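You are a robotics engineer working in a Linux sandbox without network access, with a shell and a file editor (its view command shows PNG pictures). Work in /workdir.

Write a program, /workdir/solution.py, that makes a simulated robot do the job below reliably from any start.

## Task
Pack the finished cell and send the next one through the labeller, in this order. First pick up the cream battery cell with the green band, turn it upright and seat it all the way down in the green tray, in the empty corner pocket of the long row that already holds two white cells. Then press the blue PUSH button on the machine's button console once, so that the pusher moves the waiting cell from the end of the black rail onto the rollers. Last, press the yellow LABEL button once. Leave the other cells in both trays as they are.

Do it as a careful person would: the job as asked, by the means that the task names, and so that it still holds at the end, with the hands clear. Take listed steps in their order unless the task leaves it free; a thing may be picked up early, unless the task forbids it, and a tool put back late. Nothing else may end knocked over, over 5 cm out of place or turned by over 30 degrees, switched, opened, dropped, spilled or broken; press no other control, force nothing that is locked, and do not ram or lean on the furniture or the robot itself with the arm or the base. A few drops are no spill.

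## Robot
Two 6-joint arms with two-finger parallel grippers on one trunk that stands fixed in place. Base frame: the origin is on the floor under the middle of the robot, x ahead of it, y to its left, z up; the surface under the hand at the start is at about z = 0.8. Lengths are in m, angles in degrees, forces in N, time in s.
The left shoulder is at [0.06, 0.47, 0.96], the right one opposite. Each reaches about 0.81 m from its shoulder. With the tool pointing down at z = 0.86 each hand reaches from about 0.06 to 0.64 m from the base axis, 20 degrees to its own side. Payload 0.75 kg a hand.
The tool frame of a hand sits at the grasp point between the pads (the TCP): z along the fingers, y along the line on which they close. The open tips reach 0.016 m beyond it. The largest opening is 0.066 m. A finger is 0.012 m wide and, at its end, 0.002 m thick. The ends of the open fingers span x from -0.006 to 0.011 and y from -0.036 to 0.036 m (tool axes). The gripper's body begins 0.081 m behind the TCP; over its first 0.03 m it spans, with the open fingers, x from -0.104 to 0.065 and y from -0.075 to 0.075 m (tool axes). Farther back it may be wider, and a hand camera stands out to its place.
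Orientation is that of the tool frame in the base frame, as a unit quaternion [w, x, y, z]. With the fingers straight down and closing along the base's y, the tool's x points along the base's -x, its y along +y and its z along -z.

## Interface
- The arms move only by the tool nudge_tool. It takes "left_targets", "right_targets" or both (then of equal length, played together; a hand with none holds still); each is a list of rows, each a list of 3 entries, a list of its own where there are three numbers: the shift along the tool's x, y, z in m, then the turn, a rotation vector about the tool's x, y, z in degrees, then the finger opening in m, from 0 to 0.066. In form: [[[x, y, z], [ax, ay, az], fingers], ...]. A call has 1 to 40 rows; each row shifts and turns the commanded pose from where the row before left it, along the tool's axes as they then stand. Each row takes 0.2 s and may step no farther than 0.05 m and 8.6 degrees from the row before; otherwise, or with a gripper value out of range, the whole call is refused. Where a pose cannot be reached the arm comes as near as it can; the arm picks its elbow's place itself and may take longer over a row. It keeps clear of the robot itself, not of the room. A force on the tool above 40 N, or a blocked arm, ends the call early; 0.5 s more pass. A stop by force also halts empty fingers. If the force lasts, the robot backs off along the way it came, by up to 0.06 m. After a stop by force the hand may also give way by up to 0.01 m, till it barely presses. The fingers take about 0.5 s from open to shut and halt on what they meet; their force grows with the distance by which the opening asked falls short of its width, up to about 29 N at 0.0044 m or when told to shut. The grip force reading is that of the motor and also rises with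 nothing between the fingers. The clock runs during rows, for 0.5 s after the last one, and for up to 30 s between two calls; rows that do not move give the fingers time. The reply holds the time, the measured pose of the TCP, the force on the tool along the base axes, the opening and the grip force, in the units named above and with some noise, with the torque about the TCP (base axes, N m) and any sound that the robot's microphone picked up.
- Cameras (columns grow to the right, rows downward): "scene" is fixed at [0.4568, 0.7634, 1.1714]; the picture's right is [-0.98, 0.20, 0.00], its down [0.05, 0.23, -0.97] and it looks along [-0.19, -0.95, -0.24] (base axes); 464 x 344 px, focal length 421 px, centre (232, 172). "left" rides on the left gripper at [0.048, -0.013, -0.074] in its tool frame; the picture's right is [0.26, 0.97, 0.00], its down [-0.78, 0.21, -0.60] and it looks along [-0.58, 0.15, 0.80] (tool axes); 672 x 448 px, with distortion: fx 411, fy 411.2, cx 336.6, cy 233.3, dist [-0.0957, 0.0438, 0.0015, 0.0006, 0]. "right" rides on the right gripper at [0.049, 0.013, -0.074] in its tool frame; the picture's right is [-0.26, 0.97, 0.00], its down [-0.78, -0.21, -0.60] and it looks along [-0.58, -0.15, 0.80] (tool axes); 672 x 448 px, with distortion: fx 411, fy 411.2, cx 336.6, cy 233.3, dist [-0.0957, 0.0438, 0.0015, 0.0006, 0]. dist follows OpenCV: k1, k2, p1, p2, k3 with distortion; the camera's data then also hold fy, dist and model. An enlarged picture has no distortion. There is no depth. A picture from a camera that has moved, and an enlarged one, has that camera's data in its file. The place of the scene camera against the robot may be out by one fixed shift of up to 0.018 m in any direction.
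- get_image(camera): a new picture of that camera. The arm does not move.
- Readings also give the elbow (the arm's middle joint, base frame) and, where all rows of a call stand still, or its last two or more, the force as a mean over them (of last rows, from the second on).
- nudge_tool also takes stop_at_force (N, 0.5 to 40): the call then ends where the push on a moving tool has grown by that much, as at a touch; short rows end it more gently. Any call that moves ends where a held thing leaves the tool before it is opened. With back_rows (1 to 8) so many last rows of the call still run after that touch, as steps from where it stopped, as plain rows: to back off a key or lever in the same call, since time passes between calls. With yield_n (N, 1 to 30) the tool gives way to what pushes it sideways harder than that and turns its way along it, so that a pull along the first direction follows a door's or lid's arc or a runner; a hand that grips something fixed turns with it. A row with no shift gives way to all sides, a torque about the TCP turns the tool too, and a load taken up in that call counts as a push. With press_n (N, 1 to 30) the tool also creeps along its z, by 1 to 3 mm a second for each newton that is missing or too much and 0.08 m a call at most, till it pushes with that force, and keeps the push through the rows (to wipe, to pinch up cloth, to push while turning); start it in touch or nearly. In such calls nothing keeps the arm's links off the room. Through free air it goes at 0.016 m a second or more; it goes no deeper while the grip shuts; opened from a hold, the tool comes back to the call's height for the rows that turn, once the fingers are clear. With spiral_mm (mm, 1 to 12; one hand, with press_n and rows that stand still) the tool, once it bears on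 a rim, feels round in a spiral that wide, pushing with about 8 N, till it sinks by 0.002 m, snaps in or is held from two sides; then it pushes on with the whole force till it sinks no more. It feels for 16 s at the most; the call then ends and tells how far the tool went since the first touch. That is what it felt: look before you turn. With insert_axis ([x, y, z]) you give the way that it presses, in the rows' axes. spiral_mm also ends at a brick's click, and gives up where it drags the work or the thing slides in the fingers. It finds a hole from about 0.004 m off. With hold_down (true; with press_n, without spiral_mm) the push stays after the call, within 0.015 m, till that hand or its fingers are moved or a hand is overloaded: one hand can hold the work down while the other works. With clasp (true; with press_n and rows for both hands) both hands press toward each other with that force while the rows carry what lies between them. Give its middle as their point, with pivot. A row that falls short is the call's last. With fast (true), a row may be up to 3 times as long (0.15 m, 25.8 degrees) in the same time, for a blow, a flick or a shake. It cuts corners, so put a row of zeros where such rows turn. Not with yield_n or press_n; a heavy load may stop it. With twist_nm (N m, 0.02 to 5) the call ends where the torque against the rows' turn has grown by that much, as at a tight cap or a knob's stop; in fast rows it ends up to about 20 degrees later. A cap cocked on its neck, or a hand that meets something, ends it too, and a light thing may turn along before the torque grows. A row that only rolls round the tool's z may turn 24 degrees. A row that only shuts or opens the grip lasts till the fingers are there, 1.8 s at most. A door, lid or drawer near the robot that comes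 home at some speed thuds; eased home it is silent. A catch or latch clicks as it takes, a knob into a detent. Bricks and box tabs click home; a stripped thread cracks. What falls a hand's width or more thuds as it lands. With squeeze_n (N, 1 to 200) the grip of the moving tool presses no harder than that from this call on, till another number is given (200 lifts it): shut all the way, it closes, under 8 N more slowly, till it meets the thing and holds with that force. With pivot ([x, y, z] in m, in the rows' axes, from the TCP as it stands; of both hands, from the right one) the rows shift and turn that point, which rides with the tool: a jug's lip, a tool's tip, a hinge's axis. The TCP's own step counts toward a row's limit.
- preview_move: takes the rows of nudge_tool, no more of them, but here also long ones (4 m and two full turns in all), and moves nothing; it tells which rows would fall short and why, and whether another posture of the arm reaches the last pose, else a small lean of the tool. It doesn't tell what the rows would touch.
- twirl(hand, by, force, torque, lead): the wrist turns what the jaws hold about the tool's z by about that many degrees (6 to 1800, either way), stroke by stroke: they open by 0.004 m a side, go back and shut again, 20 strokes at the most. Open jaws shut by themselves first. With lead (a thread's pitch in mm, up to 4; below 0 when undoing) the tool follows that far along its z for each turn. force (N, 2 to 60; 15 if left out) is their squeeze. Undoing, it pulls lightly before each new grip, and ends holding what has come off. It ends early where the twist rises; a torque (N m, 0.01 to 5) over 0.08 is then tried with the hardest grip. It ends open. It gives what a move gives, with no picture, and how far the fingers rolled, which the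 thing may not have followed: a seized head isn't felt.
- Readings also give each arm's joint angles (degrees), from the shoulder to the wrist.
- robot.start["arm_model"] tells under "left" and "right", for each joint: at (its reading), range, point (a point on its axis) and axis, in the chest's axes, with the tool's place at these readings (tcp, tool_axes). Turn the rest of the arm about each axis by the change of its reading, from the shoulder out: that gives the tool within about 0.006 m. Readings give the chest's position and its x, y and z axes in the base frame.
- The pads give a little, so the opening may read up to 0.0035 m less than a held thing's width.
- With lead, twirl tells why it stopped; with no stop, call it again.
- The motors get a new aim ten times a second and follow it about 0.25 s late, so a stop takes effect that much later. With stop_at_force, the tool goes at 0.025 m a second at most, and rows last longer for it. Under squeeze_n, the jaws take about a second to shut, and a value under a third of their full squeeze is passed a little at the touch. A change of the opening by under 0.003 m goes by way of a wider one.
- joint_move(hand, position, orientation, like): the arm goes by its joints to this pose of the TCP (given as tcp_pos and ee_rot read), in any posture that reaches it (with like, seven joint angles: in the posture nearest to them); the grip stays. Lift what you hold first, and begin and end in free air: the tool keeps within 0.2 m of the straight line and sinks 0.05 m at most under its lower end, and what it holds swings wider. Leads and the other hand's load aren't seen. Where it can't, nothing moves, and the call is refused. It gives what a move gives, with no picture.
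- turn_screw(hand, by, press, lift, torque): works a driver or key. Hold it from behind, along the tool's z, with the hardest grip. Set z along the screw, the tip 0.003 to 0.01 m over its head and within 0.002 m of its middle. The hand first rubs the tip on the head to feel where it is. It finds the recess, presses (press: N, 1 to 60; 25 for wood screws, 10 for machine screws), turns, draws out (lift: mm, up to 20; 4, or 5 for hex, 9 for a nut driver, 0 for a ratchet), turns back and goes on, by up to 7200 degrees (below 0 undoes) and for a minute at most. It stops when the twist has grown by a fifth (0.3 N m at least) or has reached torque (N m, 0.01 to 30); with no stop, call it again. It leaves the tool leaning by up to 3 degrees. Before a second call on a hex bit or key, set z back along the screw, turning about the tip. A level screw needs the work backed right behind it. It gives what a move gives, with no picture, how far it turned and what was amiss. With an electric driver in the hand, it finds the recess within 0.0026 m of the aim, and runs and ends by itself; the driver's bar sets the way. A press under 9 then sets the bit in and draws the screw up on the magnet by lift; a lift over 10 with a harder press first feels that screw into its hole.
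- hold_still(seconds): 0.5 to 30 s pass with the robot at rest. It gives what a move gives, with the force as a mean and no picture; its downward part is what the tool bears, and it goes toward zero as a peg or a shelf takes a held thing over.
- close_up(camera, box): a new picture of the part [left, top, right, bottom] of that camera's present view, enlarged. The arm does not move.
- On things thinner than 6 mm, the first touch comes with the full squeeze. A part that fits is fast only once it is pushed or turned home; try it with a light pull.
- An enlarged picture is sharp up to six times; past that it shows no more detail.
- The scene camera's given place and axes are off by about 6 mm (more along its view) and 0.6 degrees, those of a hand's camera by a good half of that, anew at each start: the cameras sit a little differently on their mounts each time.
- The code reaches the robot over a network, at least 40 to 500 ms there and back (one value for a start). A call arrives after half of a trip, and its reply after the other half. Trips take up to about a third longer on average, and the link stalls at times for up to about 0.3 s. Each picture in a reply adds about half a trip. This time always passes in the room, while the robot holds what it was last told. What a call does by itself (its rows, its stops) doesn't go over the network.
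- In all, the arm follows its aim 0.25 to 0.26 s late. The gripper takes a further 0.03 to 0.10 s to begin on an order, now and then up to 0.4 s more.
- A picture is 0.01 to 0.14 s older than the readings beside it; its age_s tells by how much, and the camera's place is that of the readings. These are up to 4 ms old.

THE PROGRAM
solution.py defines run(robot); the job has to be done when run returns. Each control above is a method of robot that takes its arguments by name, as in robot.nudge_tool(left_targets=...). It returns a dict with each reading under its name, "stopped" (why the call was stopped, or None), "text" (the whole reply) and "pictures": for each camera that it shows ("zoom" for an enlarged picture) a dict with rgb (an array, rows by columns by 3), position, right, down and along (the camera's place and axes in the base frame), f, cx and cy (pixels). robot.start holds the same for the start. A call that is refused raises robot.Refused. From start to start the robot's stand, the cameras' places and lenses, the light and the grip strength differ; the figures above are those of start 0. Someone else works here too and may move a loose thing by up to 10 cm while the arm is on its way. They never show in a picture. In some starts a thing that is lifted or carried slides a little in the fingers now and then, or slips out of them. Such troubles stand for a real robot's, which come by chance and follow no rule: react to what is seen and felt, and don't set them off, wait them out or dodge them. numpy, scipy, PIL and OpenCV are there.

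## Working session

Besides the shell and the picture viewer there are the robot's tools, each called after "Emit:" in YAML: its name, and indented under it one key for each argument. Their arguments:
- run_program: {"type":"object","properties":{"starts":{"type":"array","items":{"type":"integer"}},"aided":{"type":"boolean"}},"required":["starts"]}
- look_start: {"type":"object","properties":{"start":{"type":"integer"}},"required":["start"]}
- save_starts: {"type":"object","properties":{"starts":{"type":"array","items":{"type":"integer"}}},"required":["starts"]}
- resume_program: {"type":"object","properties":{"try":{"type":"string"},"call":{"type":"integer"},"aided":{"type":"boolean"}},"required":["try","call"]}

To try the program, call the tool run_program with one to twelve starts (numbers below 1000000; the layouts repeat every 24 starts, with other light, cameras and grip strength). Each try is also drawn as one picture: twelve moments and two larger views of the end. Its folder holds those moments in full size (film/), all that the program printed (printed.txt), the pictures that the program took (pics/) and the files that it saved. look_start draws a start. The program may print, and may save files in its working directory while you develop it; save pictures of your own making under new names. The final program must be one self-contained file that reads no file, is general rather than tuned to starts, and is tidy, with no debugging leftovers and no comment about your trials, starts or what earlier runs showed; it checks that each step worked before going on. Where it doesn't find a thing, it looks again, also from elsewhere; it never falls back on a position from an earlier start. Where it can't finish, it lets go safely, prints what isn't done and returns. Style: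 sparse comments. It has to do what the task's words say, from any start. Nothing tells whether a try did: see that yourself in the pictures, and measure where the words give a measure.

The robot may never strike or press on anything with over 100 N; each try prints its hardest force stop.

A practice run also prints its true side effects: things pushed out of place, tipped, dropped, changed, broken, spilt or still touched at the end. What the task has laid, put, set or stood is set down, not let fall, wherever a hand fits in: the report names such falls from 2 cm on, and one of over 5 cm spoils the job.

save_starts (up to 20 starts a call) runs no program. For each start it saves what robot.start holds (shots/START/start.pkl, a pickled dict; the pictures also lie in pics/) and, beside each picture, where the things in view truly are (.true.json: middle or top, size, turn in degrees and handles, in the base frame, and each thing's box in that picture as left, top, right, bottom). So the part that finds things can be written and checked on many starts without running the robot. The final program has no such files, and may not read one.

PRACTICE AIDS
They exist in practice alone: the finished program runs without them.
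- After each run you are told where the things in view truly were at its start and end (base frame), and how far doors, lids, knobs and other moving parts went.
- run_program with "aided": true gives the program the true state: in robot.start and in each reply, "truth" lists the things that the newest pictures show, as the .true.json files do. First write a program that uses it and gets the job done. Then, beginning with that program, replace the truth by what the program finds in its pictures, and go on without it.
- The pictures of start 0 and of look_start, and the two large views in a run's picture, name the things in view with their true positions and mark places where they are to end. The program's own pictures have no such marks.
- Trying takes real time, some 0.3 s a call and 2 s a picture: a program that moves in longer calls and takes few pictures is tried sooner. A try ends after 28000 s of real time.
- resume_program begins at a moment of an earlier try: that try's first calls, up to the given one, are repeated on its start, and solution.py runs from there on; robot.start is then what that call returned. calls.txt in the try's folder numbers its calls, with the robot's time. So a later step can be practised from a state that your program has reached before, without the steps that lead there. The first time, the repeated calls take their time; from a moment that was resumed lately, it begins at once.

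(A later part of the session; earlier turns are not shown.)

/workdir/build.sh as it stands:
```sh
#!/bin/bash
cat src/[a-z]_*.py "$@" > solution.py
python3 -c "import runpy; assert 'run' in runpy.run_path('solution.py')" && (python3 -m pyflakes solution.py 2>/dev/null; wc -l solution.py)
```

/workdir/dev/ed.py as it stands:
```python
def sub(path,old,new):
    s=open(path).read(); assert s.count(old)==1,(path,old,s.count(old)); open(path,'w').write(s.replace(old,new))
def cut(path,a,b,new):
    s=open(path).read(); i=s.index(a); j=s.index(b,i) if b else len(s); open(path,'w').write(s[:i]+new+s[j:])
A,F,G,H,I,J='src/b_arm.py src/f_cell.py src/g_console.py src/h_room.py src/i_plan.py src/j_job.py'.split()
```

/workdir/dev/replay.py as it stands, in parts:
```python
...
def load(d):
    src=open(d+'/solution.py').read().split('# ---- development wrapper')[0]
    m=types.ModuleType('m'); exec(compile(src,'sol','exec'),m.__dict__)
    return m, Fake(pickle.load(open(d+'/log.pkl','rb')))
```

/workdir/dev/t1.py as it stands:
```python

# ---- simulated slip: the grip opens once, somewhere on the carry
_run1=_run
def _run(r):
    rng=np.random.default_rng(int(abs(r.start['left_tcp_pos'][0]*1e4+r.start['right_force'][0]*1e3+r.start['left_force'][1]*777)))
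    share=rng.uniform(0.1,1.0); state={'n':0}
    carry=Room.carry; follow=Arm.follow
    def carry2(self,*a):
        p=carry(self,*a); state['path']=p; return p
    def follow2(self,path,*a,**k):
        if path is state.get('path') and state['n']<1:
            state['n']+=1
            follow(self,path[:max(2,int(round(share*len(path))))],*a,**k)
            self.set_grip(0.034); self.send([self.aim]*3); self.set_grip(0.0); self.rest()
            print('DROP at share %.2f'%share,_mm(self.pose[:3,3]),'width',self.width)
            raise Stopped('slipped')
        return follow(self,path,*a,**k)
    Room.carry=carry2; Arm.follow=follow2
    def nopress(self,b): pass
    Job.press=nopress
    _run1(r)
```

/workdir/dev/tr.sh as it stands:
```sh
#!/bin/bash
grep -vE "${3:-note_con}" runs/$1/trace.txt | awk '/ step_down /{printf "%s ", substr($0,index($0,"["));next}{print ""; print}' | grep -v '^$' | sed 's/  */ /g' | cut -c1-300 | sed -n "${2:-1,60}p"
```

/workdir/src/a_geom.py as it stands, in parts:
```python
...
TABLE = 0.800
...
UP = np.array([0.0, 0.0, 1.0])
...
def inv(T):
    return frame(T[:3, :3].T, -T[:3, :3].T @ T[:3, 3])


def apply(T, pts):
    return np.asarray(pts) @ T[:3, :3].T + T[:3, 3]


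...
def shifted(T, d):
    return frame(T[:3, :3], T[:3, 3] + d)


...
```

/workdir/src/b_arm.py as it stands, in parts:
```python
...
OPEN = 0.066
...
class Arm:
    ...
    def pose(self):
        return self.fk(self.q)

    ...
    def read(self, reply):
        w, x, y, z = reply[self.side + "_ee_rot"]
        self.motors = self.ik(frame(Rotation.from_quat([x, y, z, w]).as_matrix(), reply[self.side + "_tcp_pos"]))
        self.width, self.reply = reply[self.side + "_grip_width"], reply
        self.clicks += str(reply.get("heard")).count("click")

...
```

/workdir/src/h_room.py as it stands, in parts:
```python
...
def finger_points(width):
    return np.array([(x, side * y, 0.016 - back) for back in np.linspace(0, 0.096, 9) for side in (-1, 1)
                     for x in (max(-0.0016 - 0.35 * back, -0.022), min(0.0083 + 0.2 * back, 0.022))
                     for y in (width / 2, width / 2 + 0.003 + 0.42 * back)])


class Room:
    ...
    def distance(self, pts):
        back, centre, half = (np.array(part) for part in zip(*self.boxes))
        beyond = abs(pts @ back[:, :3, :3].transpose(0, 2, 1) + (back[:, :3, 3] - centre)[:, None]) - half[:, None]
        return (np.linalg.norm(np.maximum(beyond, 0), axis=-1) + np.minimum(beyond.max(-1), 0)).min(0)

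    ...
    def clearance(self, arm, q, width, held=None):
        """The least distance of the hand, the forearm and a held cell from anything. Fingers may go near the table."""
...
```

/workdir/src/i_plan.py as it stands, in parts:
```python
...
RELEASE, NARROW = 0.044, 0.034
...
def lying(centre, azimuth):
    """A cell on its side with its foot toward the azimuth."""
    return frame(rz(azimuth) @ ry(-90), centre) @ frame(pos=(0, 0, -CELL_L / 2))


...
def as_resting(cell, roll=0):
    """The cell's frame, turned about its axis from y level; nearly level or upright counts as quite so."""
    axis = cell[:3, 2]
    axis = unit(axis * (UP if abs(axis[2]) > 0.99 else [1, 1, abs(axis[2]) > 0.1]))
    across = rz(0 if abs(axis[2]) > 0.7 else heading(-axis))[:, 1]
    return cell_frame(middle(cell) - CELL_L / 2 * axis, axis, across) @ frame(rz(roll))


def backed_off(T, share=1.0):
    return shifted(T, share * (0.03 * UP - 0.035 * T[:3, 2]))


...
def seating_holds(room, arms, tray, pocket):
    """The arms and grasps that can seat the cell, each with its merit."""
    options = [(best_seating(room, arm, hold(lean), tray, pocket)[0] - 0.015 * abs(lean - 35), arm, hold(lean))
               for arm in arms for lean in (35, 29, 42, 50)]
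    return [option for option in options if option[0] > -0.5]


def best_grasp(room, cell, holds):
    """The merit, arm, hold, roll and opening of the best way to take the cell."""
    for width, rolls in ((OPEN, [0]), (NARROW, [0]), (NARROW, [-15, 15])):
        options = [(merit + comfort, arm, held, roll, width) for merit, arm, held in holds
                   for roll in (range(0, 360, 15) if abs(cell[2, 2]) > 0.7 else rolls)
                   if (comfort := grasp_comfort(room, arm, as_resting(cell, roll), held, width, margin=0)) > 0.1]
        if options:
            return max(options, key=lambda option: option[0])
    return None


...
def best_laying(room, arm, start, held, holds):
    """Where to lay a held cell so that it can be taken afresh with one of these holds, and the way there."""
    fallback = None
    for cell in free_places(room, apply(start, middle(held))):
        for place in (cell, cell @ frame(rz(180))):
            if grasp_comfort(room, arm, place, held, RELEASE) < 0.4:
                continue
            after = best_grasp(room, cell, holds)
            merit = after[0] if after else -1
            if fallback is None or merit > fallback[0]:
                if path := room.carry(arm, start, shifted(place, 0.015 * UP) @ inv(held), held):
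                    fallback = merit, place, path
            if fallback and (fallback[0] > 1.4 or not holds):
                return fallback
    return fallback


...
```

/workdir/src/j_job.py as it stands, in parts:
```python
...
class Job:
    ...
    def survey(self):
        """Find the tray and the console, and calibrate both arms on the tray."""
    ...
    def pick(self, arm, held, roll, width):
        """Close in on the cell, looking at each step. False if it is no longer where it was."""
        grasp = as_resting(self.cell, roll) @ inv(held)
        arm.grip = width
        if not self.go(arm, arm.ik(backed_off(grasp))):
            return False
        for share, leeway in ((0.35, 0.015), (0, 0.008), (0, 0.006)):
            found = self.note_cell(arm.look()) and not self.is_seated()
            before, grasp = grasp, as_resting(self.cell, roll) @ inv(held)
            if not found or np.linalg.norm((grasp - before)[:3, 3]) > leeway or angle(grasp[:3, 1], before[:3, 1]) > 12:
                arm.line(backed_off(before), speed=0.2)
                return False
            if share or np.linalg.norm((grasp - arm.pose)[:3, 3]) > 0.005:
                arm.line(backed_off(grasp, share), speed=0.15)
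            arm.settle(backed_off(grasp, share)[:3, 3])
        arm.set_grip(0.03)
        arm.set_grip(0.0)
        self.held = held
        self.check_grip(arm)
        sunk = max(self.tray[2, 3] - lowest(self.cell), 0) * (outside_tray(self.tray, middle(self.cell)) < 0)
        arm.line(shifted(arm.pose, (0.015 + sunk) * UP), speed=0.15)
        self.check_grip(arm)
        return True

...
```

Emit:
run_program:
  starts: [8,10,15,19]
  aided: true

```text
start 8: the program ran to its end; ended at 213 s after 60 calls; force stops 0; side effects: none; picture: runs/042_start8/film.png
truly, at the start (base frame, m): labelled cell middle [0.38, 0.095, 0.811], turned 0.0 degrees; green finished tray pocket two top [0.371, -0.033, 0.803], turned -180.0 degrees; blue push button middle [0.517, -0.069, 0.857], slid to -0.0 (shut 0.0, open 0.003); yellow label button middle [0.517, -0.109, 0.857], slid to -0.0 (shut 0.0, open 0.003); stock cell middle [0.371, -0.147, 0.838], turned -90.0 degrees; red emergency stop middle [0.517, -0.242, 0.877], slid to 0.0 (shut 0.0, open 0.006); stock cell middle [0.409, -0.147, 0.838], turned -90.0 degrees; stock cell middle [0.371, -0.109, 0.838], turned -90.0 degrees; black reset button middle [0.517, -0.189, 0.857], slid to -0.0 (shut 0.0, open 0.003); green cycle button middle [0.517, -0.149, 0.857], slid to -0.0 (shut 0.0, open 0.003); green finished tray middle [0.39, -0.09, 0.813], turned -180.0 degrees; red main switch middle [0.571, -0.242, 0.862], turned to 90.0 degrees (shut 0.0, open 90.0); white feed button middle [0.517, -0.029, 0.857], slid to -0.0 (shut 0.0, open 0.003); new cell middle [0.519, 0.091, 0.838], turned -99.0 degrees; new cell middle [0.519, 0.129, 0.838], turned 94.0 degrees; new cell middle [0.519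, 0.053, 0.838], turned -61.0 degrees
truly, at the end (base frame, m): labelled cell middle [0.372, -0.033, 0.838], turned 101.0 degrees; green finished tray pocket two top [0.371, -0.033, 0.803], turned 180.0 degrees; blue push button middle [0.517, -0.069, 0.857], slid to -0.0 (shut 0.0, open 0.003); yellow label button middle [0.517, -0.109, 0.857], slid to -0.0 (shut 0.0, open 0.003); stock cell middle [0.371, -0.147, 0.838], turned -90.0 degrees; stock cell middle [0.409, -0.147, 0.838], turned -90.0 degrees; red emergency stop middle [0.517, -0.242, 0.877], slid to 0.0 (shut 0.0, open 0.006); stock cell middle [0.371, -0.109, 0.838], turned -90.0 degrees; black reset button middle [0.517, -0.189, 0.857], slid to -0.0 (shut 0.0, open 0.003); green finished tray middle [0.39, -0.09, 0.813], turned 180.0 degrees; green cycle button middle [0.517, -0.149, 0.857], slid to -0.0 (shut 0.0, open 0.003); red main switch middle [0.571, -0.242, 0.862], turned to 90.0 degrees (shut 0.0, open 90.0); cleaning brush middle [0.52, -0.47, 0.817], turned -96.0 degrees; new cell middle [0.519, 0.167, 0.838], turned -110.0 degrees
truly, parts that move: blue push button slides from 0 (shut) to 3 (open) mm: -0 at the start, -0 to -0 on the way, -0 at the end; yellow label button slides from 0 (shut) to 3 (open) mm: -0 at the start, -0 to -0 on the way, -0 at the end; red emergency stop slides from 0 (shut) to 6 (open) mm: 0 at the start, 0 to 0 on the way, 0 at the end; black reset button slides from 0 (shut) to 3 (open) mm: -0 at the start, -0 to -0 on the way, -0 at the end; green cycle button slides from 0 (shut) to 3 (open) mm: -0 at the start, -0 to -0 on the way, -0 at the end; red main switch turns from 0 (shut) to 90 (open) degrees: 90 at the start, 90 to 90 on the way, 90 at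 the end; white feed button slides from 0 (shut) to 3 (open) mm: -0 at the start, -0 to -0 on the way, -0 at the end; tester contact pin slides from 0 (shut) to 4 (open) mm: -0 at the start, -0 to -0 on the way, -0 at the end
DROP at share 0.97 [350.1 -33.2 897.5] width 0.0201
cpu 26 heard [] {'pick': 1, 'feel_in': 1, 'lay_down': 0, 'recover': 1, 'back_away': 0, 'EXC': 1}

start 10: the program ran to its end; ended at 492 s after 221 calls; force stops 9, the hardest at 42 N; side effects: none; picture: runs/042_start10/film.png
truly, at the start (base frame, m): labelled cell middle [0.38, 0.095, 0.811], turned 0.0 degrees; green finished tray pocket two top [0.371, -0.033, 0.803], turned -180.0 degrees; blue push button middle [0.517, -0.069, 0.857], slid to -0.0 (shut 0.0, open 0.003); yellow label button middle [0.517, -0.109, 0.857], slid to -0.0 (shut 0.0, open 0.003); stock cell middle [0.371, -0.147, 0.838], turned -90.0 degrees; stock cell middle [0.371, -0.109, 0.838], turned -90.0 degrees; stock cell middle [0.409, -0.147, 0.838], turned -90.0 degrees; red emergency stop middle [0.517, -0.242, 0.877], slid to 0.0 (shut 0.0, open 0.006); green finished tray middle [0.39, -0.09, 0.813], turned -180.0 degrees; black reset button middle [0.517, -0.189, 0.857], slid to -0.0 (shut 0.0, open 0.003); green cycle button middle [0.517, -0.149, 0.857], slid to -0.0 (shut 0.0, open 0.003); new cell middle [0.519, 0.091, 0.838], turned -99.0 degrees; new cell middle [0.519, 0.129, 0.838], turned 94.0 degrees; new cell middle [0.519, 0.053, 0.838], turned -61.0 degrees; new cell middle [0.519, 0.167, 0.838], turned -110.0 degrees; white feed button middle [0.517, -0.029, 0.857], slid to -0.0 (shut 0.0, open 0.003)
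truly, at the end (base frame, m): labelled cell middle [0.409, 0.155, 0.811], turned -180.0 degrees; green finished tray pocket two top [0.371, -0.033, 0.803], turned 180.0 degrees; blue push button middle [0.517, -0.069, 0.857], slid to -0.0 (shut 0.0, open 0.003); yellow label button middle [0.517, -0.109, 0.857], slid to -0.0 (shut 0.0, open 0.003); stock cell middle [0.371, -0.147, 0.838], turned -90.0 degrees; stock cell middle [0.409, -0.147, 0.838], turned -90.0 degrees; red emergency stop middle [0.517, -0.242, 0.877], slid to 0.0 (shut 0.0, open 0.006); stock cell middle [0.371, -0.109, 0.838], turned -90.0 degrees; black reset button middle [0.517, -0.189, 0.857], slid to -0.0 (shut 0.0, open 0.003); new cell middle [0.519, 0.167, 0.838], turned -110.0 degrees; green finished tray middle [0.39, -0.09, 0.813], turned 180.0 degrees
truly, parts that move: blue push button slides from 0 (shut) to 3 (open) mm: -0 at the start, -0 to -0 on the way, -0 at the end; yellow label button slides from 0 (shut) to 3 (open) mm: -0 at the start, -0 to -0 on the way, -0 at the end; red emergency stop slides from 0 (shut) to 6 (open) mm: 0 at the start, 0 to 0 on the way, 0 at the end; black reset button slides from 0 (shut) to 3 (open) mm: -0 at the start, -0 to -0 on the way, -0 at the end; green cycle button slides from 0 (shut) to 3 (open) mm: -0 at the start, -0 to -0 on the way, -0 at the end; white feed button slides from 0 (shut) to 3 (open) mm: -0 at the start, -0 to -0 on the way, -0 at the end; red main switch turns from 0 (shut) to 90 (open) degrees: 90 at the start, 90 to 90 on the way, 90 at the end; red tester probe slides from 0 (shut) to 13 (open) mm: 0 at the start, 0 to 0 on the way, 0 at the end
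DROP at share 0.53 [377.2 -27.7 886.2] width 0.0
Not done: seat the cream cell in the green tray; press PUSH; press LABEL (the cell would not go into its pocket).
cpu 60 heard [] {'pick': 12, 'feel_in': 0, 'lay_down': 1, 'recover': 10, 'back_away': 0, 'EXC': 11}

start 15: the program ran to its end; ended at 233 s after 76 calls; force stops 0; side effects: none; picture: runs/042_start15/film.png
truly, at the start (base frame, m): labelled cell middle [0.38, 0.145, 0.811], turned 0.0 degrees; green finished tray pocket two top [0.371, 0.017, 0.803], turned 180.0 degrees; blue push button middle [0.517, -0.019, 0.857], slid to -0.0 (shut 0.0, open 0.003); yellow label button middle [0.517, -0.059, 0.857], slid to -0.0 (shut 0.0, open 0.003); stock cell middle [0.371, -0.097, 0.838], turned -90.0 degrees; stock cell middle [0.371, -0.059, 0.838], turned -90.0 degrees; stock cell middle [0.409, -0.097, 0.838], turned -90.0 degrees; green finished tray middle [0.39, -0.04, 0.813], turned 180.0 degrees; white feed button middle [0.517, 0.021, 0.857], slid to -0.0 (shut 0.0, open 0.003); red emergency stop middle [0.517, -0.192, 0.877], slid to 0.0 (shut 0.0, open 0.006); new cell middle [0.519, 0.103, 0.838], turned -61.0 degrees; black reset button middle [0.517, -0.139, 0.857], slid to -0.0 (shut 0.0, open 0.003); green cycle button middle [0.517, -0.099, 0.857], slid to -0.0 (shut 0.0, open 0.003); new cell middle [0.519, 0.141, 0.838], turned -99.0 degrees; new cell middle [0.519, 0.179, 0.838], turned 94.0 degrees; new cell middle [0.519, 0.217, 0.838], turned -111.0 degrees
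truly, at the end (base frame, m): labelled cell middle [0.372, 0.018, 0.838], turned -150.0 degrees; green finished tray pocket two top [0.371, 0.017, 0.803], turned -180.0 degrees; blue push button middle [0.517, -0.019, 0.857], slid to -0.0 (shut 0.0, open 0.003); yellow label button middle [0.517, -0.059, 0.857], slid to -0.0 (shut 0.0, open 0.003); stock cell middle [0.371, -0.097, 0.838], turned -90.0 degrees; red emergency stop middle [0.517, -0.192, 0.877], slid to 0.0 (shut 0.0, open 0.006); stock cell middle [0.409, -0.097, 0.838], turned -90.0 degrees; stock cell middle [0.371, -0.059, 0.838], turned -90.0 degrees; cleaning brush middle [0.52, -0.42, 0.817], turned -96.0 degrees; new cell middle [0.519, 0.217, 0.838], turned -111.0 degrees; black reset button middle [0.517, -0.139, 0.857], slid to -0.0 (shut 0.0, open 0.003)
truly, parts that move: blue push button slides from 0 (shut) to 3 (open) mm: -0 at the start, -0 to -0 on the way, -0 at the end; yellow label button slides from 0 (shut) to 3 (open) mm: -0 at the start, -0 to -0 on the way, -0 at the end; white feed button slides from 0 (shut) to 3 (open) mm: -0 at the start, -0 to -0 on the way, -0 at the end; red emergency stop slides from 0 (shut) to 6 (open) mm: 0 at the start, 0 to 0 on the way, 0 at the end; black reset button slides from 0 (shut) to 3 (open) mm: -0 at the start, -0 to -0 on the way, -0 at the end; green cycle button slides from 0 (shut) to 3 (open) mm: -0 at the start, -0 to -0 on the way, -0 at the end; red main switch turns from 0 (shut) to 90 (open) degrees: 90 at the start, 90 to 90 on the way, 90 at the end; red tester probe slides from 0 (shut) to 13 (open) mm: 0 at the start, 0 to 0 on the way, 0 at the end
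DROP at share 0.46 [379.3  79.2 866.4] width 0.0
cpu 33 heard [] {'pick': 2, 'feel_in': 1, 'lay_down': 0, 'recover': 1, 'back_away': 0, 'EXC': 1}

start 19: the program ran to its end; ended at 242 s after 83 calls; force stops 0; side effects: none; picture: runs/042_start19/film.png
truly, at the start (base frame, m): labelled cell middle [0.38, 0.145, 0.811], turned 0.0 degrees; green finished tray pocket two top [0.371, 0.017, 0.803], turned 180.0 degrees; blue push button middle [0.517, -0.019, 0.857], slid to -0.0 (shut 0.0, open 0.003); yellow label button middle [0.517, -0.059, 0.857], slid to -0.0 (shut 0.0, open 0.003); stock cell middle [0.371, -0.097, 0.838], turned -90.0 degrees; stock cell middle [0.371, -0.059, 0.838], turned -90.0 degrees; stock cell middle [0.409, -0.097, 0.838], turned -90.0 degrees; green finished tray middle [0.39, -0.04, 0.813], turned 180.0 degrees; green cycle button middle [0.517, -0.099, 0.857], slid to -0.0 (shut 0.0, open 0.003); red emergency stop middle [0.517, -0.192, 0.877], slid to 0.0 (shut 0.0, open 0.006); black reset button middle [0.517, -0.139, 0.857], slid to -0.0 (shut 0.0, open 0.003); white feed button middle [0.517, 0.021, 0.857], slid to -0.0 (shut 0.0, open 0.003); new cell middle [0.519, 0.103, 0.838], turned -61.0 degrees; new cell middle [0.519, 0.141, 0.838], turned -99.0 degrees; new cell middle [0.519, 0.179, 0.838], turned 94.0 degrees; new cell middle [0.519, 0.217, 0.838], turned -111.0 degrees
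truly, at the end (base frame, m): labelled cell middle [0.372, 0.017, 0.838], turned 150.0 degrees; green finished tray pocket two top [0.371, 0.017, 0.803], turned -180.0 degrees; blue push button middle [0.517, -0.019, 0.857], slid to -0.0 (shut 0.0, open 0.003); yellow label button middle [0.517, -0.059, 0.857], slid to -0.0 (shut 0.0, open 0.003); stock cell middle [0.371, -0.097, 0.838], turned -90.0 degrees; red emergency stop middle [0.517, -0.192, 0.877], slid to 0.0 (shut 0.0, open 0.006); stock cell middle [0.409, -0.097, 0.838], turned -90.0 degrees; stock cell middle [0.371, -0.059, 0.838], turned -90.0 degrees; cleaning brush middle [0.52, -0.42, 0.817], turned -96.0 degrees; black reset button middle [0.517, -0.139, 0.857], slid to -0.0 (shut 0.0, open 0.003)
truly, parts that move: blue push button slides from 0 (shut) to 3 (open) mm: -0 at the start, -0 to -0 on the way, -0 at the end; yellow label button slides from 0 (shut) to 3 (open) mm: -0 at the start, -0 to -0 on the way, -0 at the end; green cycle button slides from 0 (shut) to 3 (open) mm: -0 at the start, -0 to -0 on the way, -0 at the end; red emergency stop slides from 0 (shut) to 6 (open) mm: 0 at the start, 0 to 0 on the way, 0 at the end; black reset button slides from 0 (shut) to 3 (open) mm: -0 at the start, -0 to -0 on the way, -0 at the end; white feed button slides from 0 (shut) to 3 (open) mm: -0 at the start, -0 to -0 on the way, -0 at the end; red main switch turns from 0 (shut) to 90 (open) degrees: 90 at the start, 90 to 90 on the way, 90 at the end
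DROP at share 0.31 [381.6  78.  857. ] width 0.0
cpu 34 heard [] {'pick': 3, 'feel_in': 1, 'lay_down': 0, 'recover': 1, 'back_away': 0, 'EXC': 1}
```

```bash
cd /workdir && dev/tr.sh 042_start10 1,70 'note_con|find_tray_again' | cut -c1-260; sed -n 60,100p runs/042_start10/calls.txt | cut -c1-200
```

```text
19 t77 note_cell True [380.2 97.7 811.2] 90 0.0 ([0.38, 0.095, 0.811], 0.0, 90)
19 t77 survey [array([ 1.2, 0.3, -0.3, -4. , 0. , 2. ]), array([-0.6, -0.1, 0.1, 2. , -0.5, 2.5])] n 7 1 cost 15.3 tray [390.2 -87.4 826. ] con [519.3 -67.3 861. ] -1.2
21 t84 note_cell True [381.1 96.5 810.7] 90 -0.0 ([0.38, 0.095, 0.811], 0.0, 90)
23 t89 note_cell True [380.6 98.1 810.6] 90 -0.01 ([0.38, 0.095, 0.811], 0.0, 90)
25 t93 note_cell True [380.5 97.7 811.3] 90 -0.01 ([0.38, 0.095, 0.811], 0.0, 90)
28 t100 pick True right [ 53. 49. 65. 31. 42. -56.] 0.0199 ([0.38, 0.094, 0.819], 2.0, 89)
29 t100 gauge [-39. 0.7 38.6] [46.8 -0.9]
33 t111 EXC bring Stopped('slipped')
35 t116 recover 
36 t116 note_cell True [468.2 83. 811.8] 125 0.02 ([0.468, 0.083, 0.811], 35.0, 90)
36 t116 find_cell 
36 t116 turning_grasp 
39 t135 note_cell True [469. 85. 811.4] 126 -0.01 ([0.468, 0.083, 0.811], 35.0, 90)
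41 t140 note_cell True [468.7 84.7 811.2] 126 -0.01 ([0.468, 0.083, 0.811], 35.0, 90)
43 t143 note_cell True [468.5 84.8 811.1] 126 -0.01 ([0.468, 0.083, 0.811], 35.0, 90)
46 t150 pick True left [ 40. 31. 96. 18. 25. 152.] 0.0199 ([0.467, 0.082, 0.821], 35.0, 90)
[ 1.4 -0.1 8.9] [-0. 0.2 4.5] [-0.2 0.3 2.5] [-0.5 0.1 1.7] [-0.4 0.2 -0.6] [-0.1 0.1 0.5] [-0.6 0.1 0.3] 
59 t192 lay_down 
60 t192 note_cell True [409.1 158. 811.5] -90 -0.01 ([0.409, 0.155, 0.811], -180.0, 90)
60 t192 find_cell 
62 t200 note_cell True [409.1 157. 810.4] -90 -0.01 ([0.409, 0.155, 0.811], -180.0, 90)
65 t206 note_cell True [409.3 157. 810.2] -90 -0.01 ([0.409, 0.155, 0.811], -180.0, 90)
67 t209 note_cell False
68 t213 pick False left [ 18. 21. 116. 70. 51. -123.] 0.0339 ([0.409, 0.155, 0.811], -180.0, 90)
69 t213 note_cell True [409.5 157. 810.2] -90 -0.01 ([0.409, 0.155, 0.811], -180.0, 90)
69 t213 find_cell 
71 t219 note_cell True [409.4 156.9 810.7] -90 -0.01 ([0.409, 0.155, 0.811], -180.0, 90)
73 t223 note_cell True [409.7 156.1 810.6] -90 -0.01 ([0.409, 0.155, 0.811], -180.0, 90)
81 t236 note_cell True [409.9 156.5 810.5] -90 -0.01 ([0.409, 0.155, 0.811], -180.0, 90)
87 t246 EXC pick Stopped('stopped in row 4 (left hand): the force on the tool passed its limit at 42 N (the readings are from after the stop); the commanded pose is now the measured one')
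89 t250 recover 
90 t250 note_cell True [409.1 156.4 810.2] -90 -0.01 ([0.409, 0.155, 0.811], -180.0, 90)
90 t250 find_cell 
92 t255 note_cell True [409.6 156.4 810.4] -90 -0.01 ([0.409, 0.155, 0.811], -180.0, 90)
94 t259 note_cell True [409.7 156. 810.4] -90 -0.01 ([0.409, 0.155, 0.811], -180.0, 90)
102 t271 note_cell True [410. 156.6 810.4] -90 -0.01 ([0.409, 0.155, 0.811], -180.0, 90)
103 t274 EXC pick Stopped('stopped in row 4 (left hand): the force on the tool passed its limit at 42 N (the readings are from after the stop); the commanded pose is now the measured one')
105 t278 recover 
106 t278 note_cell True [409.1 156.9 810.3] -90 -0.01 ([0.409, 0.155, 0.811], -180.0, 90)
106 t278 find_cell 
108 t283 note_cell True [409.5 156.4 810.5] -90 -0.01 ([0.409, 0.155, 0.811], -180.0, 90)
110 t287 note_cell True [409.4 156.5 810.3] -90 -0.01 ([0.409, 0.155, 0.811], -180.0, 90)
118 t299 note_cell True [409.9 156.4 810.2] -90 -0.01 ([0.409, 0.155, 0.811], -180.0, 90)
119 t302 EXC pick Stopped('stopped in row 4 (left hand): the force on the tool passed its limit at 41 N (the readings are from after the stop); the commanded pose is now the measured one')
121 t306 recover 
122 t306 note_cell True [409.3 156.6 810. ] -90 -0.01 ([0.409, 0.155, 0.811], -180.0, 90)
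122 t306 find_cell 
124 t312 note_cell True [409.6 156.4 810.6] -90 -0.01 ([0.409, 0.155, 0.811], -180.0, 90)
126 t316 note_cell True [409.3 156.5 810.6] -90 -0.01 ([0.409, 0.155, 0.811], -180.0, 90)
134 t329 note_cell True [410.2 156.4 810.6] -90 -0.01 ([0.409, 0.155, 0.811], -180.0, 90)
135 t332 EXC pick Stopped('stopped in row 4 (left hand): the force on the tool passed its limit at 40 N (the readings are from after the stop); the commanded pose is now the measured one')
137 t336 recover 
138 t336 note_cell True [409.3 156.9 810.1] -90 -0.01 ([0.409, 0.155, 0.811], -180.0, 90)
138 t336 find_cell 
140 t341 note_cell True [409.6 156.2 810.5] -90 -0.02 ([0.409, 0.155, 0.811], -180.0, 90)
142 t346 note_cell True [409.3 156.4 810.5] -90 -0.01 ([0.409, 0.155, 0.811], -180.0, 90)
150 t358 note_cell True [410. 156.6 810.4] -90 -0.01 ([0.409, 0.155, 0.811], -180.0, 90)
151 t361 EXC pick Stopped('stopped in row 4 (left hand): the force on the tool passed its limit at 40 N (the readings are from after the stop); the commanded pose is now the measured one')
153 t365 recover 
154 t365 note_cell True [409.4 156.6 810.2] -90 -0.01 ([0.409, 0.155, 0.811], -180.0, 90)
154 t365 find_cell 
156 t370 note_cell True [409.5 156.5 810.3] -90 -0.01 ([0.409, 0.155, 0.811], -180.0, 90)
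158 t375 note_cell True [409.4 156.7 810.4] -90 -0.01 ([0.409, 0.155, 0.811], -180.0, 90)
166 t387 note_cell True [409.7 156.2 810.3] -90 -0.01 ([0.409, 0.155, 0.811], -180.0, 90)
170 t394 EXC pick Stopped('stopped in row 4 (left hand): the force on the tool passed its limit at 40 N (the readings are from after the stop); the commanded pose is now the measured one')
172 t399 recover 
173 t399 note_cell True [409.1 156.5 810.2] -90 -0.01 ([0.409, 0.155, 0.811], -180.0, 90)
173 t399 find_cell 
175 t404 note_cell True [409.6 156.6 810.4] -90 -0.01 ([0.409, 0.155, 0.811], -180.0, 90)
177 t408 note_cell True [409.4 156.6 810.6] -90 -0.01 ([0.409, 0.155, 0.811], -180.0, 90)
60 192.2 s get_image
61 200.2 s nudge_tool
62 200.5 s get_image
63 204.3 s nudge_tool
64 205.8 s nudge_tool
65 206.0 s get_image
66 209.2 s nudge_tool
67 209.4 s get_image
68 213.3 s nudge_tool
69 213.8 s get_image
70 218.6 s nudge_tool
71 218.8 s get_image
72 223.1 s nudge_tool
73 223.3 s get_image
74 226.4 s nudge_tool
75 228.0 s nudge_tool
76 229.5 s nudge_tool
77 231.0 s nudge_tool
78 232.5 s nudge_tool
79 234.2 s nudge_tool
80 235.7 s nudge_tool
81 235.9 s get_image
82 237.9 s nudge_tool
83 239.5 s nudge_tool
84 241.0 s nudge_tool
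85 242.5 s nudge_tool
86 244.0 s nudge_tool
87 245.6 s nudge_tool
88 247.3 s nudge_tool
89 250.2 s nudge_tool
90 250.8 s get_image
91 255.0 s nudge_tool
92 255.2 s get_image
93 258.9 s nudge_tool
94 259.1 s get_image
95 262.3 s nudge_tool
96 263.8 s nudge_tool
97 265.4 s nudge_tool
98 266.9 s nudge_tool
99 268.4 s nudge_tool
100 269.9 s nudge_tool
```

View /workdir/runs/042_start10/film.png

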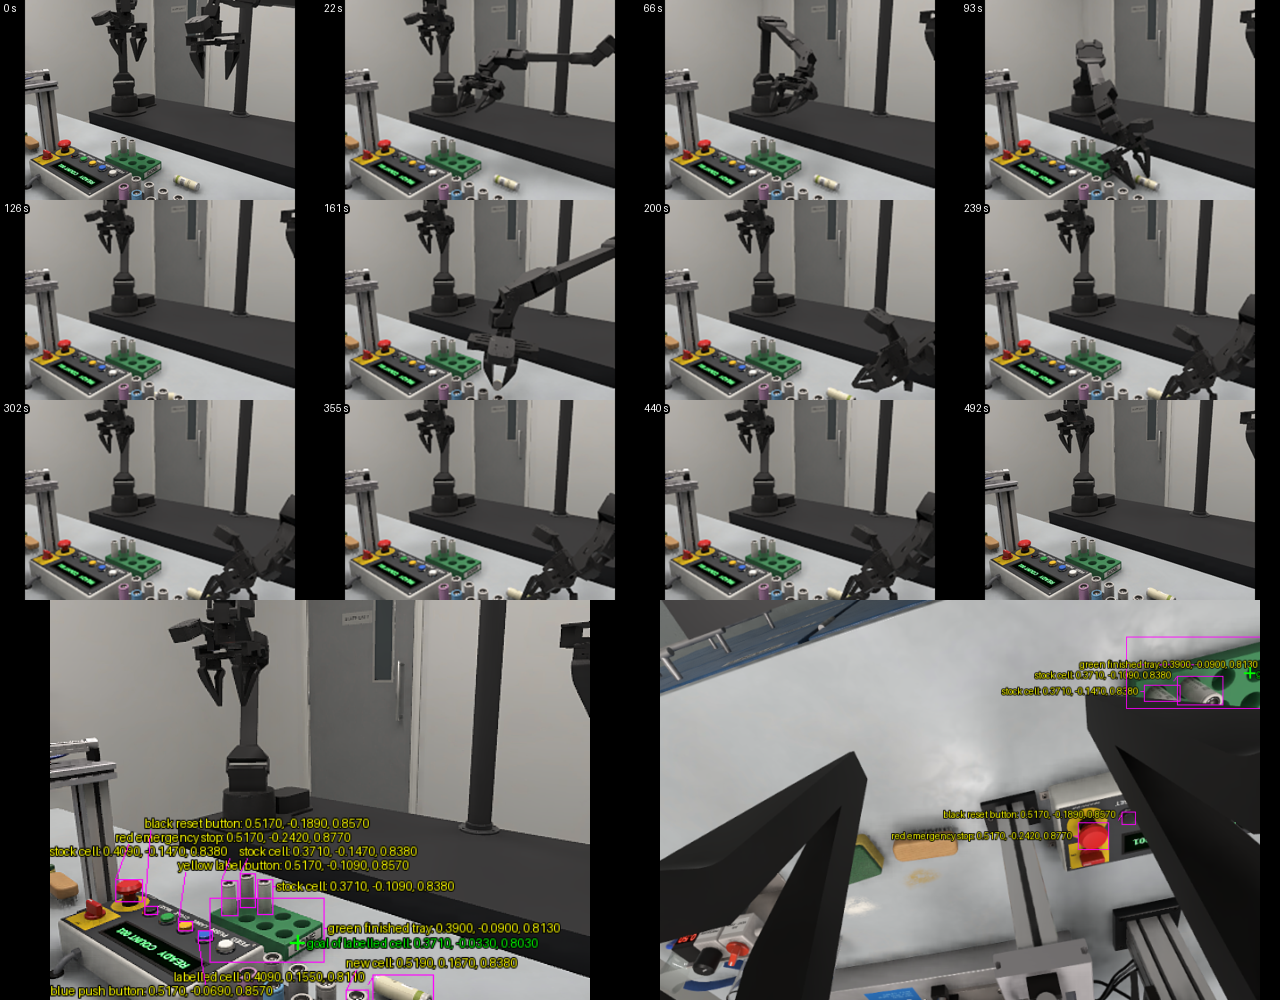

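```bash
cd /workdir && cat dev/spy.py dev/trace.py dev/replay.py; ls runs/042_start10 | head -20
```

```text
# ---- development wrapper: logs every reply
import pickle as _pk
class Spy:
    def __init__(s,robot):
        s._r=robot; s.start=robot.start; s.Refused=robot.Refused; s.log=[('start',{},robot.start)]; s.truth={}; s.t=0; s._see(robot.start)
    def _see(s,r):
        s.t=r.get('time_s',s.t)
        for x in r.get('truth') or []:
            s.truth[x['name']]=x
    def __getattr__(s,n):
        def f(**kw):
            r=getattr(s._r,n)(**kw); s.log.append((n,kw,r)); s._see(r); return r
        return f
    def save(s): _pk.dump(s.log,open('log.pkl','wb'))

import time as _time, traceback as _tb
_run=run
def _mm(v): return np.round(1000*np.asarray(v),1)
def _wrap(cls,name,post=None):
    f=getattr(cls,name)
    def g(self,*a,**k):
        try: r=f(self,*a,**k)
        except Exception as e:
            if not getattr(e,'told',0): _out('EXC',name,repr(e)); e.told=1
            raise
        _out(name,r if isinstance(r,(bool,np.bool_)) else '',*(post(self,a,r) if post else ()))
        return r
    setattr(cls,name,g)
_lines=[]
def _out(*a):
    _lines.append('%d t%.0f '%(len(_spy.log)-1,_spy.t)+' '.join(str(x) for x in a))
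def _true(n='labelled cell'):
    c=_spy.truth.get(n); return (c.get('centre'),c.get('yaw'),c.get('tilt')) if c else ''
def _foot(j,arm): return 'foot-rim',_mm(apply(arm.pose,j.held[:3,3])-apply(j.tray,j.pocket)),'tilt',np.degrees((arm.pose@j.held)[:2,2]).round(1),_true()
def run(robot):
    global _spy
    np.set_printoptions(precision=1,suppress=True,linewidth=200)
    _spy=Spy(robot)
    _wrap(Job,'survey',lambda j,a,r:([x.offsets.round(1) for x in j.arms],'n',len(j.calibration.sightings),len(j.calibration.places),'cost',round(j.calibration.cost,1),'tray',_mm(j.tray[:3,3]),'con',_mm(j.console[:3,3]),round(heading(j.console[:,0]),1)))
    _wrap(Job,'note_cell',lambda j,a,r:(_mm(middle(j.cell)),round(heading(-j.cell[:,2])),round(j.cell[2,2],2),_true()) if r else ())
    _wrap(Job,'pick',lambda j,a,r:(a[0].side,a[0].q.round(),a[0].width,_true()))
    _wrap(Job,'gauge',lambda j,a,r:(_mm(j.held[:3,3]),np.degrees(j.held[:2,2]).round(1)))
    _wrap(Job,'bring',lambda j,a,r:(a[0].q.round(),*_foot(j,a[0])))
    _wrap(Job,'feel_in',lambda j,a,r:_foot(j,a[0]))
    _wrap(Job,'aim_and_poke',lambda j,a,r:(a[0].side,a[0].q.round(),a[0].clicks))
    _wrap(Job,'press',lambda j,a,r:('clicks',[x.clicks for x in j.arms]))
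    for n in ('seat','lay_down','recover','back_away','find_cell','pack','turning_grasp'): _wrap(Job,n)
    _wrap(Job,'find_tray_again',lambda j,a,r:(_mm(j.tray[:3,3]),))
    _wrap(Job,'note_console',lambda j,a,r:(_mm(j.console[:3,3]),) if r else ())
    def _rt(A,d):
        o=unit((A.pose[:3,3]-A.shoulder)*[1,1,0]); return _mm([d@o,d@np.cross(UP,o),d[2]])
    _wrap(Arm,'step_down',lambda A,a,r:('r,t,z',_rt(A,apply(A.pose,a[0])-a[1])))
    t0=_time.process_time()
    try: _run(_spy)
    except Exception: print(_tb.format_exc()[-900:])
    finally:
        _spy.save(); open('trace.txt','w').write('\n'.join(_lines)+'\n'); print('cpu %.0f'%(_time.process_time()-t0),'heard',[(i,r['heard']) for i,(n,k,r) in enumerate(_spy.log) if r.get('heard')],{n:sum(' %s '%n in l for l in _lines) for n in ('pick','feel_in','lay_down','recover','back_away','EXC')})
import pickle, sys, runpy, types, numpy as np
class Done(BaseException): pass
class Fake:
    class Refused(Exception): pass
    def __init__(s,log): s.log=log; s.i=0; s.start=log[0][2]
    def __getattr__(s,n):
        def f(**kw):
            s.i+=1
            if s.i>=len(s.log) or s.log[s.i][0]!=n: raise Done((s.i,n))
            return s.log[s.i][2]
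        return f
def load(d):
    src=open(d+'/solution.py').read().split('# ---- development wrapper')[0]
    m=types.ModuleType('m'); exec(compile(src,'sol','exec'),m.__dict__)
    return m, Fake(pickle.load(open(d+'/log.pkl','rb')))
calls.txt
film
film.png
log.pkl
pics
printed.txt
solution.py
trace.txt
```

```bash
cd /workdir && cat > /tmp/r1.py <<'E'
import sys; sys.path.insert(0,'dev')
from replay import *
import pickle
np.set_printoptions(precision=1,suppress=True,linewidth=200)
m,f=load('runs/042_start10')
j=m.Job(f); j.survey()
log=f.log
arm=j.arms[0]
room=j.room()
holds=m.seating_holds(room,j.arms,j.tray,j.pocket)
print([(round(a,2),b.side,np.degrees(np.arcsin(c[0,2])).round()) for a,b,c in holds])
cell=m.lying((0.409,0.157,0.8105),-90)
plan=m.best_grasp(room,cell,holds); print(plan and (plan[0],plan[1].side,plan[3:]))
for i in range(60,92):
    n,kw,r=log[i]
    if n!='nudge_tool': continue
    arm.read(r)
    print(i,arm.q, 1000*arm.pose[:3,3], r['left_force'], r['left_wrist_torque'], 'w',r['left_grip_width'],'clear %.1f'%(1000*room.clearance(arm,arm.q,arm.width)), np.array(r['left_elbow'])*1000)
print(arm.pose.round(2)*100)
T=arm.pose
for nm,p in (('fing',m.apply(T,m.finger_points(0.034))),('body',m.apply(T,m.HAND_BODY))):
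    print(nm,1000*p[p[:,2].argmin()],1000*room.distance(p).min(), 1000*p[room.distance(p).argmin()])
E
python3 /tmp/r1.py; ls runs/042_start10/pics | grep png | sed -n 18,40p | tr '\n' ' '
```

```text
[(np.float64(0.99), 'left', np.float64(55.0)), (np.float64(0.36), 'left', np.float64(61.0)), (np.float64(0.88), 'left', np.float64(48.0)), (np.float64(0.68), 'left', np.float64(40.0)), (np.float64(0.69), 'right', np.float64(55.0)), (np.float64(0.33), 'right', np.float64(61.0)), (np.float64(0.86), 'right', np.float64(48.0)), (np.float64(0.65), 'right', np.float64(40.0))]
(np.float64(1.6092162110882153), 'left', (-15, 0.034))
61 [  18.1   20.5  116.6   70.1   51.3 -123.3] [405.5 203.1 872.6] [5.1, -1.1, 5.4] [-0.13, 0.17, -0.34] w 0.0339 clear 5.4 [ 213.1  424.  1221. ]
63 [  20.4   26.5  115.6   75.2   48.2 -128.3] [406.5 187.1 836.7] [-12.6, 6.2, 6.2] [-0.24, 0.17, -0.35] w 0.0339 clear 3.0 [ 236.1  409.3 1202.8]
64 [  20.5   26.7  115.2   75.2   48.2 -128.3] [408.4 186.2 836.9] [-13.7, 5.2, 5.1] [-0.23, 0.12, -0.21] w 0.0339 clear 1.4 [ 236.   408.1 1201.9]
66 [  21.9   29.9  114.5   78.8   47.  -131.9] [407.6 176.2 818.7] [-10.4, 6.6, 5.7] [-0.24, 0.2, -0.29] w 0.0339 clear 2.0 [ 247.   399.  1190.9]
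68 [  18.    21.1  115.9   70.    51.2 -122.7] [409.1 202.8 871.1] [12.0, -5.6, -8.7] [0.21, -0.24, 0.36] w 0.0339 clear 2.3 [ 214.9  423.1 1219. ]
70 [  24.3   13.2  124.    73.7   33.5 -132.5] [400.2 200.5 875.1] [3.7, 0.8, 6.1] [-0.21, 0.22, -0.34] w 0.0339 clear 33.1 [ 175.   421.  1238.9]
72 [  26.4   20.1  122.9   84.1   31.  -142.7] [403.8 185.4 838.4] [-11.6, 6.5, 4.9] [-0.21, 0.16, -0.35] w 0.0339 clear 20.8 [ 202.9  403.1 1222.1]
74 [  27.4   23.5  121.4   87.8   30.3 -146.2] [407.2 176.8 822.5] [-14.5, 11.2, 11.5] [-0.06, 0.28, -0.3] w 0.0343 clear 15.4 [ 215.   394.1 1212. ]
75 [  27.4   23.7  121.2   88.2   30.2 -146.7] [408.5 175.9 822.7] [-15.0, 11.0, 14.2] [0.26, 0.24, -0.18] w 0.0343 clear 15.6 [ 215.9  392.9 1211.9]
76 [  27.4   23.8  121.4   89.9   30.2 -148.2] [409.3 175.5 822.3] [0.5, 6.2, 17.1] [0.18, 0.43, -0.35] w 0.0339 clear 15.2 [ 217.  393. 1211.]
77 [  27.4   23.8  121.7   91.5   30.3 -149.6] [409.3 175.6 822.3] [-0.5, 7.8, 21.4] [0.5, 0.42, -0.18] w 0.0339 clear 15.1 [ 217.  393. 1211.]
78 [  27.4   23.8  121.9   92.5   30.3 -150.5] [409.2 175.7 822.3] [-1.6, 7.9, 22.2] [0.54, 0.39, -0.14] w 0.0339 clear 15.1 [ 217.  393. 1211.]
79 [  27.3   23.8  122.1   93.2   30.5 -151.2] [408.8 176.  822.2] [-1.5, 6.7, 21.7] [0.14, 0.32, -0.21] w 0.0331 clear 15.2 [ 217.  393. 1211.]
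80 [  27.3   23.9  122.2   93.5   30.6 -151.6] [408.8 175.9 822.2] [0.8, 6.6, 23.3] [0.6, 0.18, 0.04] w 0.0331 clear 15.2 [ 217.  393. 1211.]
82 [  27.3   23.9  122.5   94.7   30.7 -152.8] [408.7 176.  822.3] [-1.5, 7.5, 25.2] [0.48, 0.21, 0.08] w 0.0331 clear 15.2 [ 217.  393. 1211.]
83 [  27.1   23.9  122.5   94.9   31.  -153. ] [408.6 176.1 822.2] [-3.1, 9.8, 29.0] [0.59, 0.24, -0.03] w 0.0331 clear 15.2 [ 217.2  394.1 1211. ]
84 [  27.1   24.   122.7   95.9   31.2 -154.3] [408.7 176.2 822.2] [-2.1, 9.6, 31.7] [0.64, 0.37, -0.12] w 0.0331 clear 15.1 [ 217.9  393.9 1211.1]
85 [  27.    24.   122.9   96.9   31.4 -155.3] [408.8 176.4 822.2] [-3.6, 12.8, 36.2] [0.7, 0.45, -0.15] w 0.0331 clear 15.1 [ 217.9  393.9 1211.1]
86 [  26.9   24.1  122.9   97.    31.7 -155.4] [408.7 176.6 822.2] [-6.4, 10.3, 36.1] [0.64, 0.35, -0.06] w 0.0331 clear 15.2 [ 218.   394.  1209.9]
87 [  26.8   24.1  123.3   98.8   31.8 -156.7] [408.8 176.7 822.5] [0.0, 2.0, 3.1] [0.28, 0.18, 0.08] w 0.0343 clear 15.4 [ 218.  394. 1211.]
88 [  26.3   23.7  123.1   99.2   31.9 -156.7] [414.6 178.8 827.4] [4.2, 2.4, 2.1] [-0.16, 0.06, 0.0] w 0.0651 clear 15.3 [ 216.9  395.9 1211.9]
89 [  26.9   19.5  122.7   90.4   31.3 -146.7] [410.7 176.  851.8] [-1.8, 1.3, -8.8] [-0.34, 0.13, -0.21] w 0.0659 clear 17.3 [ 200.1  402.9 1224.3]
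91 [  24.2   13.7  124.1   74.1   33.6 -133.2] [399.8 200.8 871.4] [1.6, -0.6, 5.7] [-0.1, 0.16, -0.33] w 0.0339 clear 30.6 [ 176.9  420.1 1237.9]
[[ 17.  97.  19.  40.]
 [ 74.   0. -67.  20.]
 [-65.  26. -72.  87.]
 [  0.   0.   0. 100.]]
fing [384.9 196.3 849.5] 43.084827396711056 [444.  262.7 920.2]
body [362.1 301.3 876.6] 30.620447349257727 [462.  277.4 929.4]
059_left.png 080_left.png 083_left.png 086_left.png 088_left.png 091_left.png 093_left.png 095_left.png 104_left.png 114_left.png 117_left.png 119_left.png 128_left.png 132_left.png 134_left.png 137_left.png 145_left.png 150_left.png 152_left.png 154_left.png 163_left.png 167_left.png 170_left.png 
```

```bash
cd /workdir && python3 - <<'E'
exec(open('dev/ed.py').read())
sub(I,'''def backed_off(T, share=1.0):''','''def grasp_pose(cell, held, roll, width):
    """The tool pose that takes a resting cell, with the fingertips clear of the table."""
    T = as_resting(cell, roll) @ inv(held)
    return shifted(T, max(TABLE + 0.001 - apply(T, finger_points(width))[:, 2].min(), 0) * UP)


def backed_off(T, share=1.0):''')
sub(I,'''    for width, rolls in ((OPEN, [0]), (NARROW, [0]), (NARROW, [-15, 15])):
        options = [(merit + comfort, arm, held, roll, width)''','''    for cost, width, rolls in ((0, OPEN, [0]), (0.5, NARROW, [0]), (1, NARROW, [-15, 15])):
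        options = [(merit + comfort - cost, arm, held, roll, width)''')
sub(J,'''        grasp = as_resting(self.cell, roll) @ inv(held)
        arm.grip''','''        grasp = grasp_pose(self.cell, held, roll, width)
        arm.grip''')
sub(J,'before, grasp = grasp, as_resting(self.cell, roll) @ inv(held)','before, grasp = grasp, grasp_pose(self.cell, held, roll, width)')
sub(I,'merit = after[0] if after else -1','merit = after[0] if after else -2')
E
./build.sh dev/spy.py dev/trace.py dev/t1.py; cat dev/t_cover.py | head -60
```

```text
1472 solution.py
import pickle,runpy,numpy as np,sys,time,collections
M=runpy.run_path('solution.py'); globals().update({k:v for k,v in M.items() if not k.startswith('__')})
np.set_printoptions(precision=3,suppress=True,linewidth=200)
class R: start=pickle.load(open('runs/037_start5/log.pkl','rb'))[0][2]
rng=np.random.default_rng(int(sys.argv[2])); mode=sys.argv[1]; N=int(sys.argv[3])
j=Job(R); j.filled=np.array([1,1,0,0,1,0,0,0],bool); j.pocket=goal_pocket(j.filled); tally=collections.Counter()
def chain():
    steps=[]
    for n in range(4):
        room=j.room(); holds=seating_holds(room,j.arms,j.tray,j.pocket)
        if not holds: return 'no holds'
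        plan=best_grasp(room,j.cell,holds)
        try: _,arm,held,az,w=plan or j.turning_grasp()
        except Failed: return 'no grasp'+str(n)
        G=as_resting(j.cell,az)@inv(held)
        if room.route(arm,PARK,arm.ik(backed_off(G)),w) is None: return 'no route'+str(n)
        G=shifted(G,0.015*UP)
        if plan:
            a=best_seating(room,arm,held,j.tray,j.pocket)[1]
            if room.carry(arm,G,frame(rz(a),apply(j.tray,j.pocket)+HOVER*UP)@inv(held),held): return 'ok%d'%n
            steps.append('nocarry')
        l=best_laying(room,arm,G,held,holds)
        if l is None: return 'no laying'+str(n)
        j.cell=l[1]
    return 'loop'+str(steps)
k=0
while k<N:
    dy=rng.choice([0,-.05,-.1]); j.tray=frame(pos=(.39,.01+dy,.826)); j.console=frame(pos=(.517,.031+dy,.861))
    a=rng.uniform(0,360); d=rz(a)[:,0]*0.1*np.sqrt(rng.uniform()); c0=np.array([.38,.195+dy,.8105]); j.cell=lying(c0,90)
    if mode=='moved': j.cell=lying(c0+d,90+rng.uniform(-30,30))
    if mode=='dropped': j.cell=lying(c0+d+[-0.02,-0.07,0],rng.uniform(0,360))
    if mode=='top': j.cell=lying(j.tray[:3,3]+[rng.uniform(-.03,.03),rng.uniform(0.02,.07),.0105],rng.uniform(0,360))
    if mode=='stand':
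        c=c0+d+[-0.02,-0.07,0]; c[2]=.835; ax=UP*rng.choice([1,-1]); j.cell=cell_frame(c-.035*ax,ax)
    if mode=='tray':
        j.tray=frame(rz(rng.uniform(-20,20)),j.tray[:3,3]+d)
        corners=apply(j.tray,[[x,y,0] for x in (-.041,.041) for y in (-.079,.079)])
        if corners[:,0].max()>0.475: continue
    if j.room().cell_clearance(j.cell)<(-0.001 if mode in('top','dropped','stand') else 0.01): continue
    k+=1; c=j.cell; t=time.time(); r=chain(); tally[r]+=1
    if not r.startswith('ok'): print(r,'dy',dy,'cell',middle(c),round(heading(-c[:,2])),c[2,2].round(1),'clear %.3f'%j.room().cell_clearance(c),'tray',j.tray[:2,3],round(heading(j.tray[:,0])),'%.0fs'%(time.time()-t))
print(mode,dict(tally))
```

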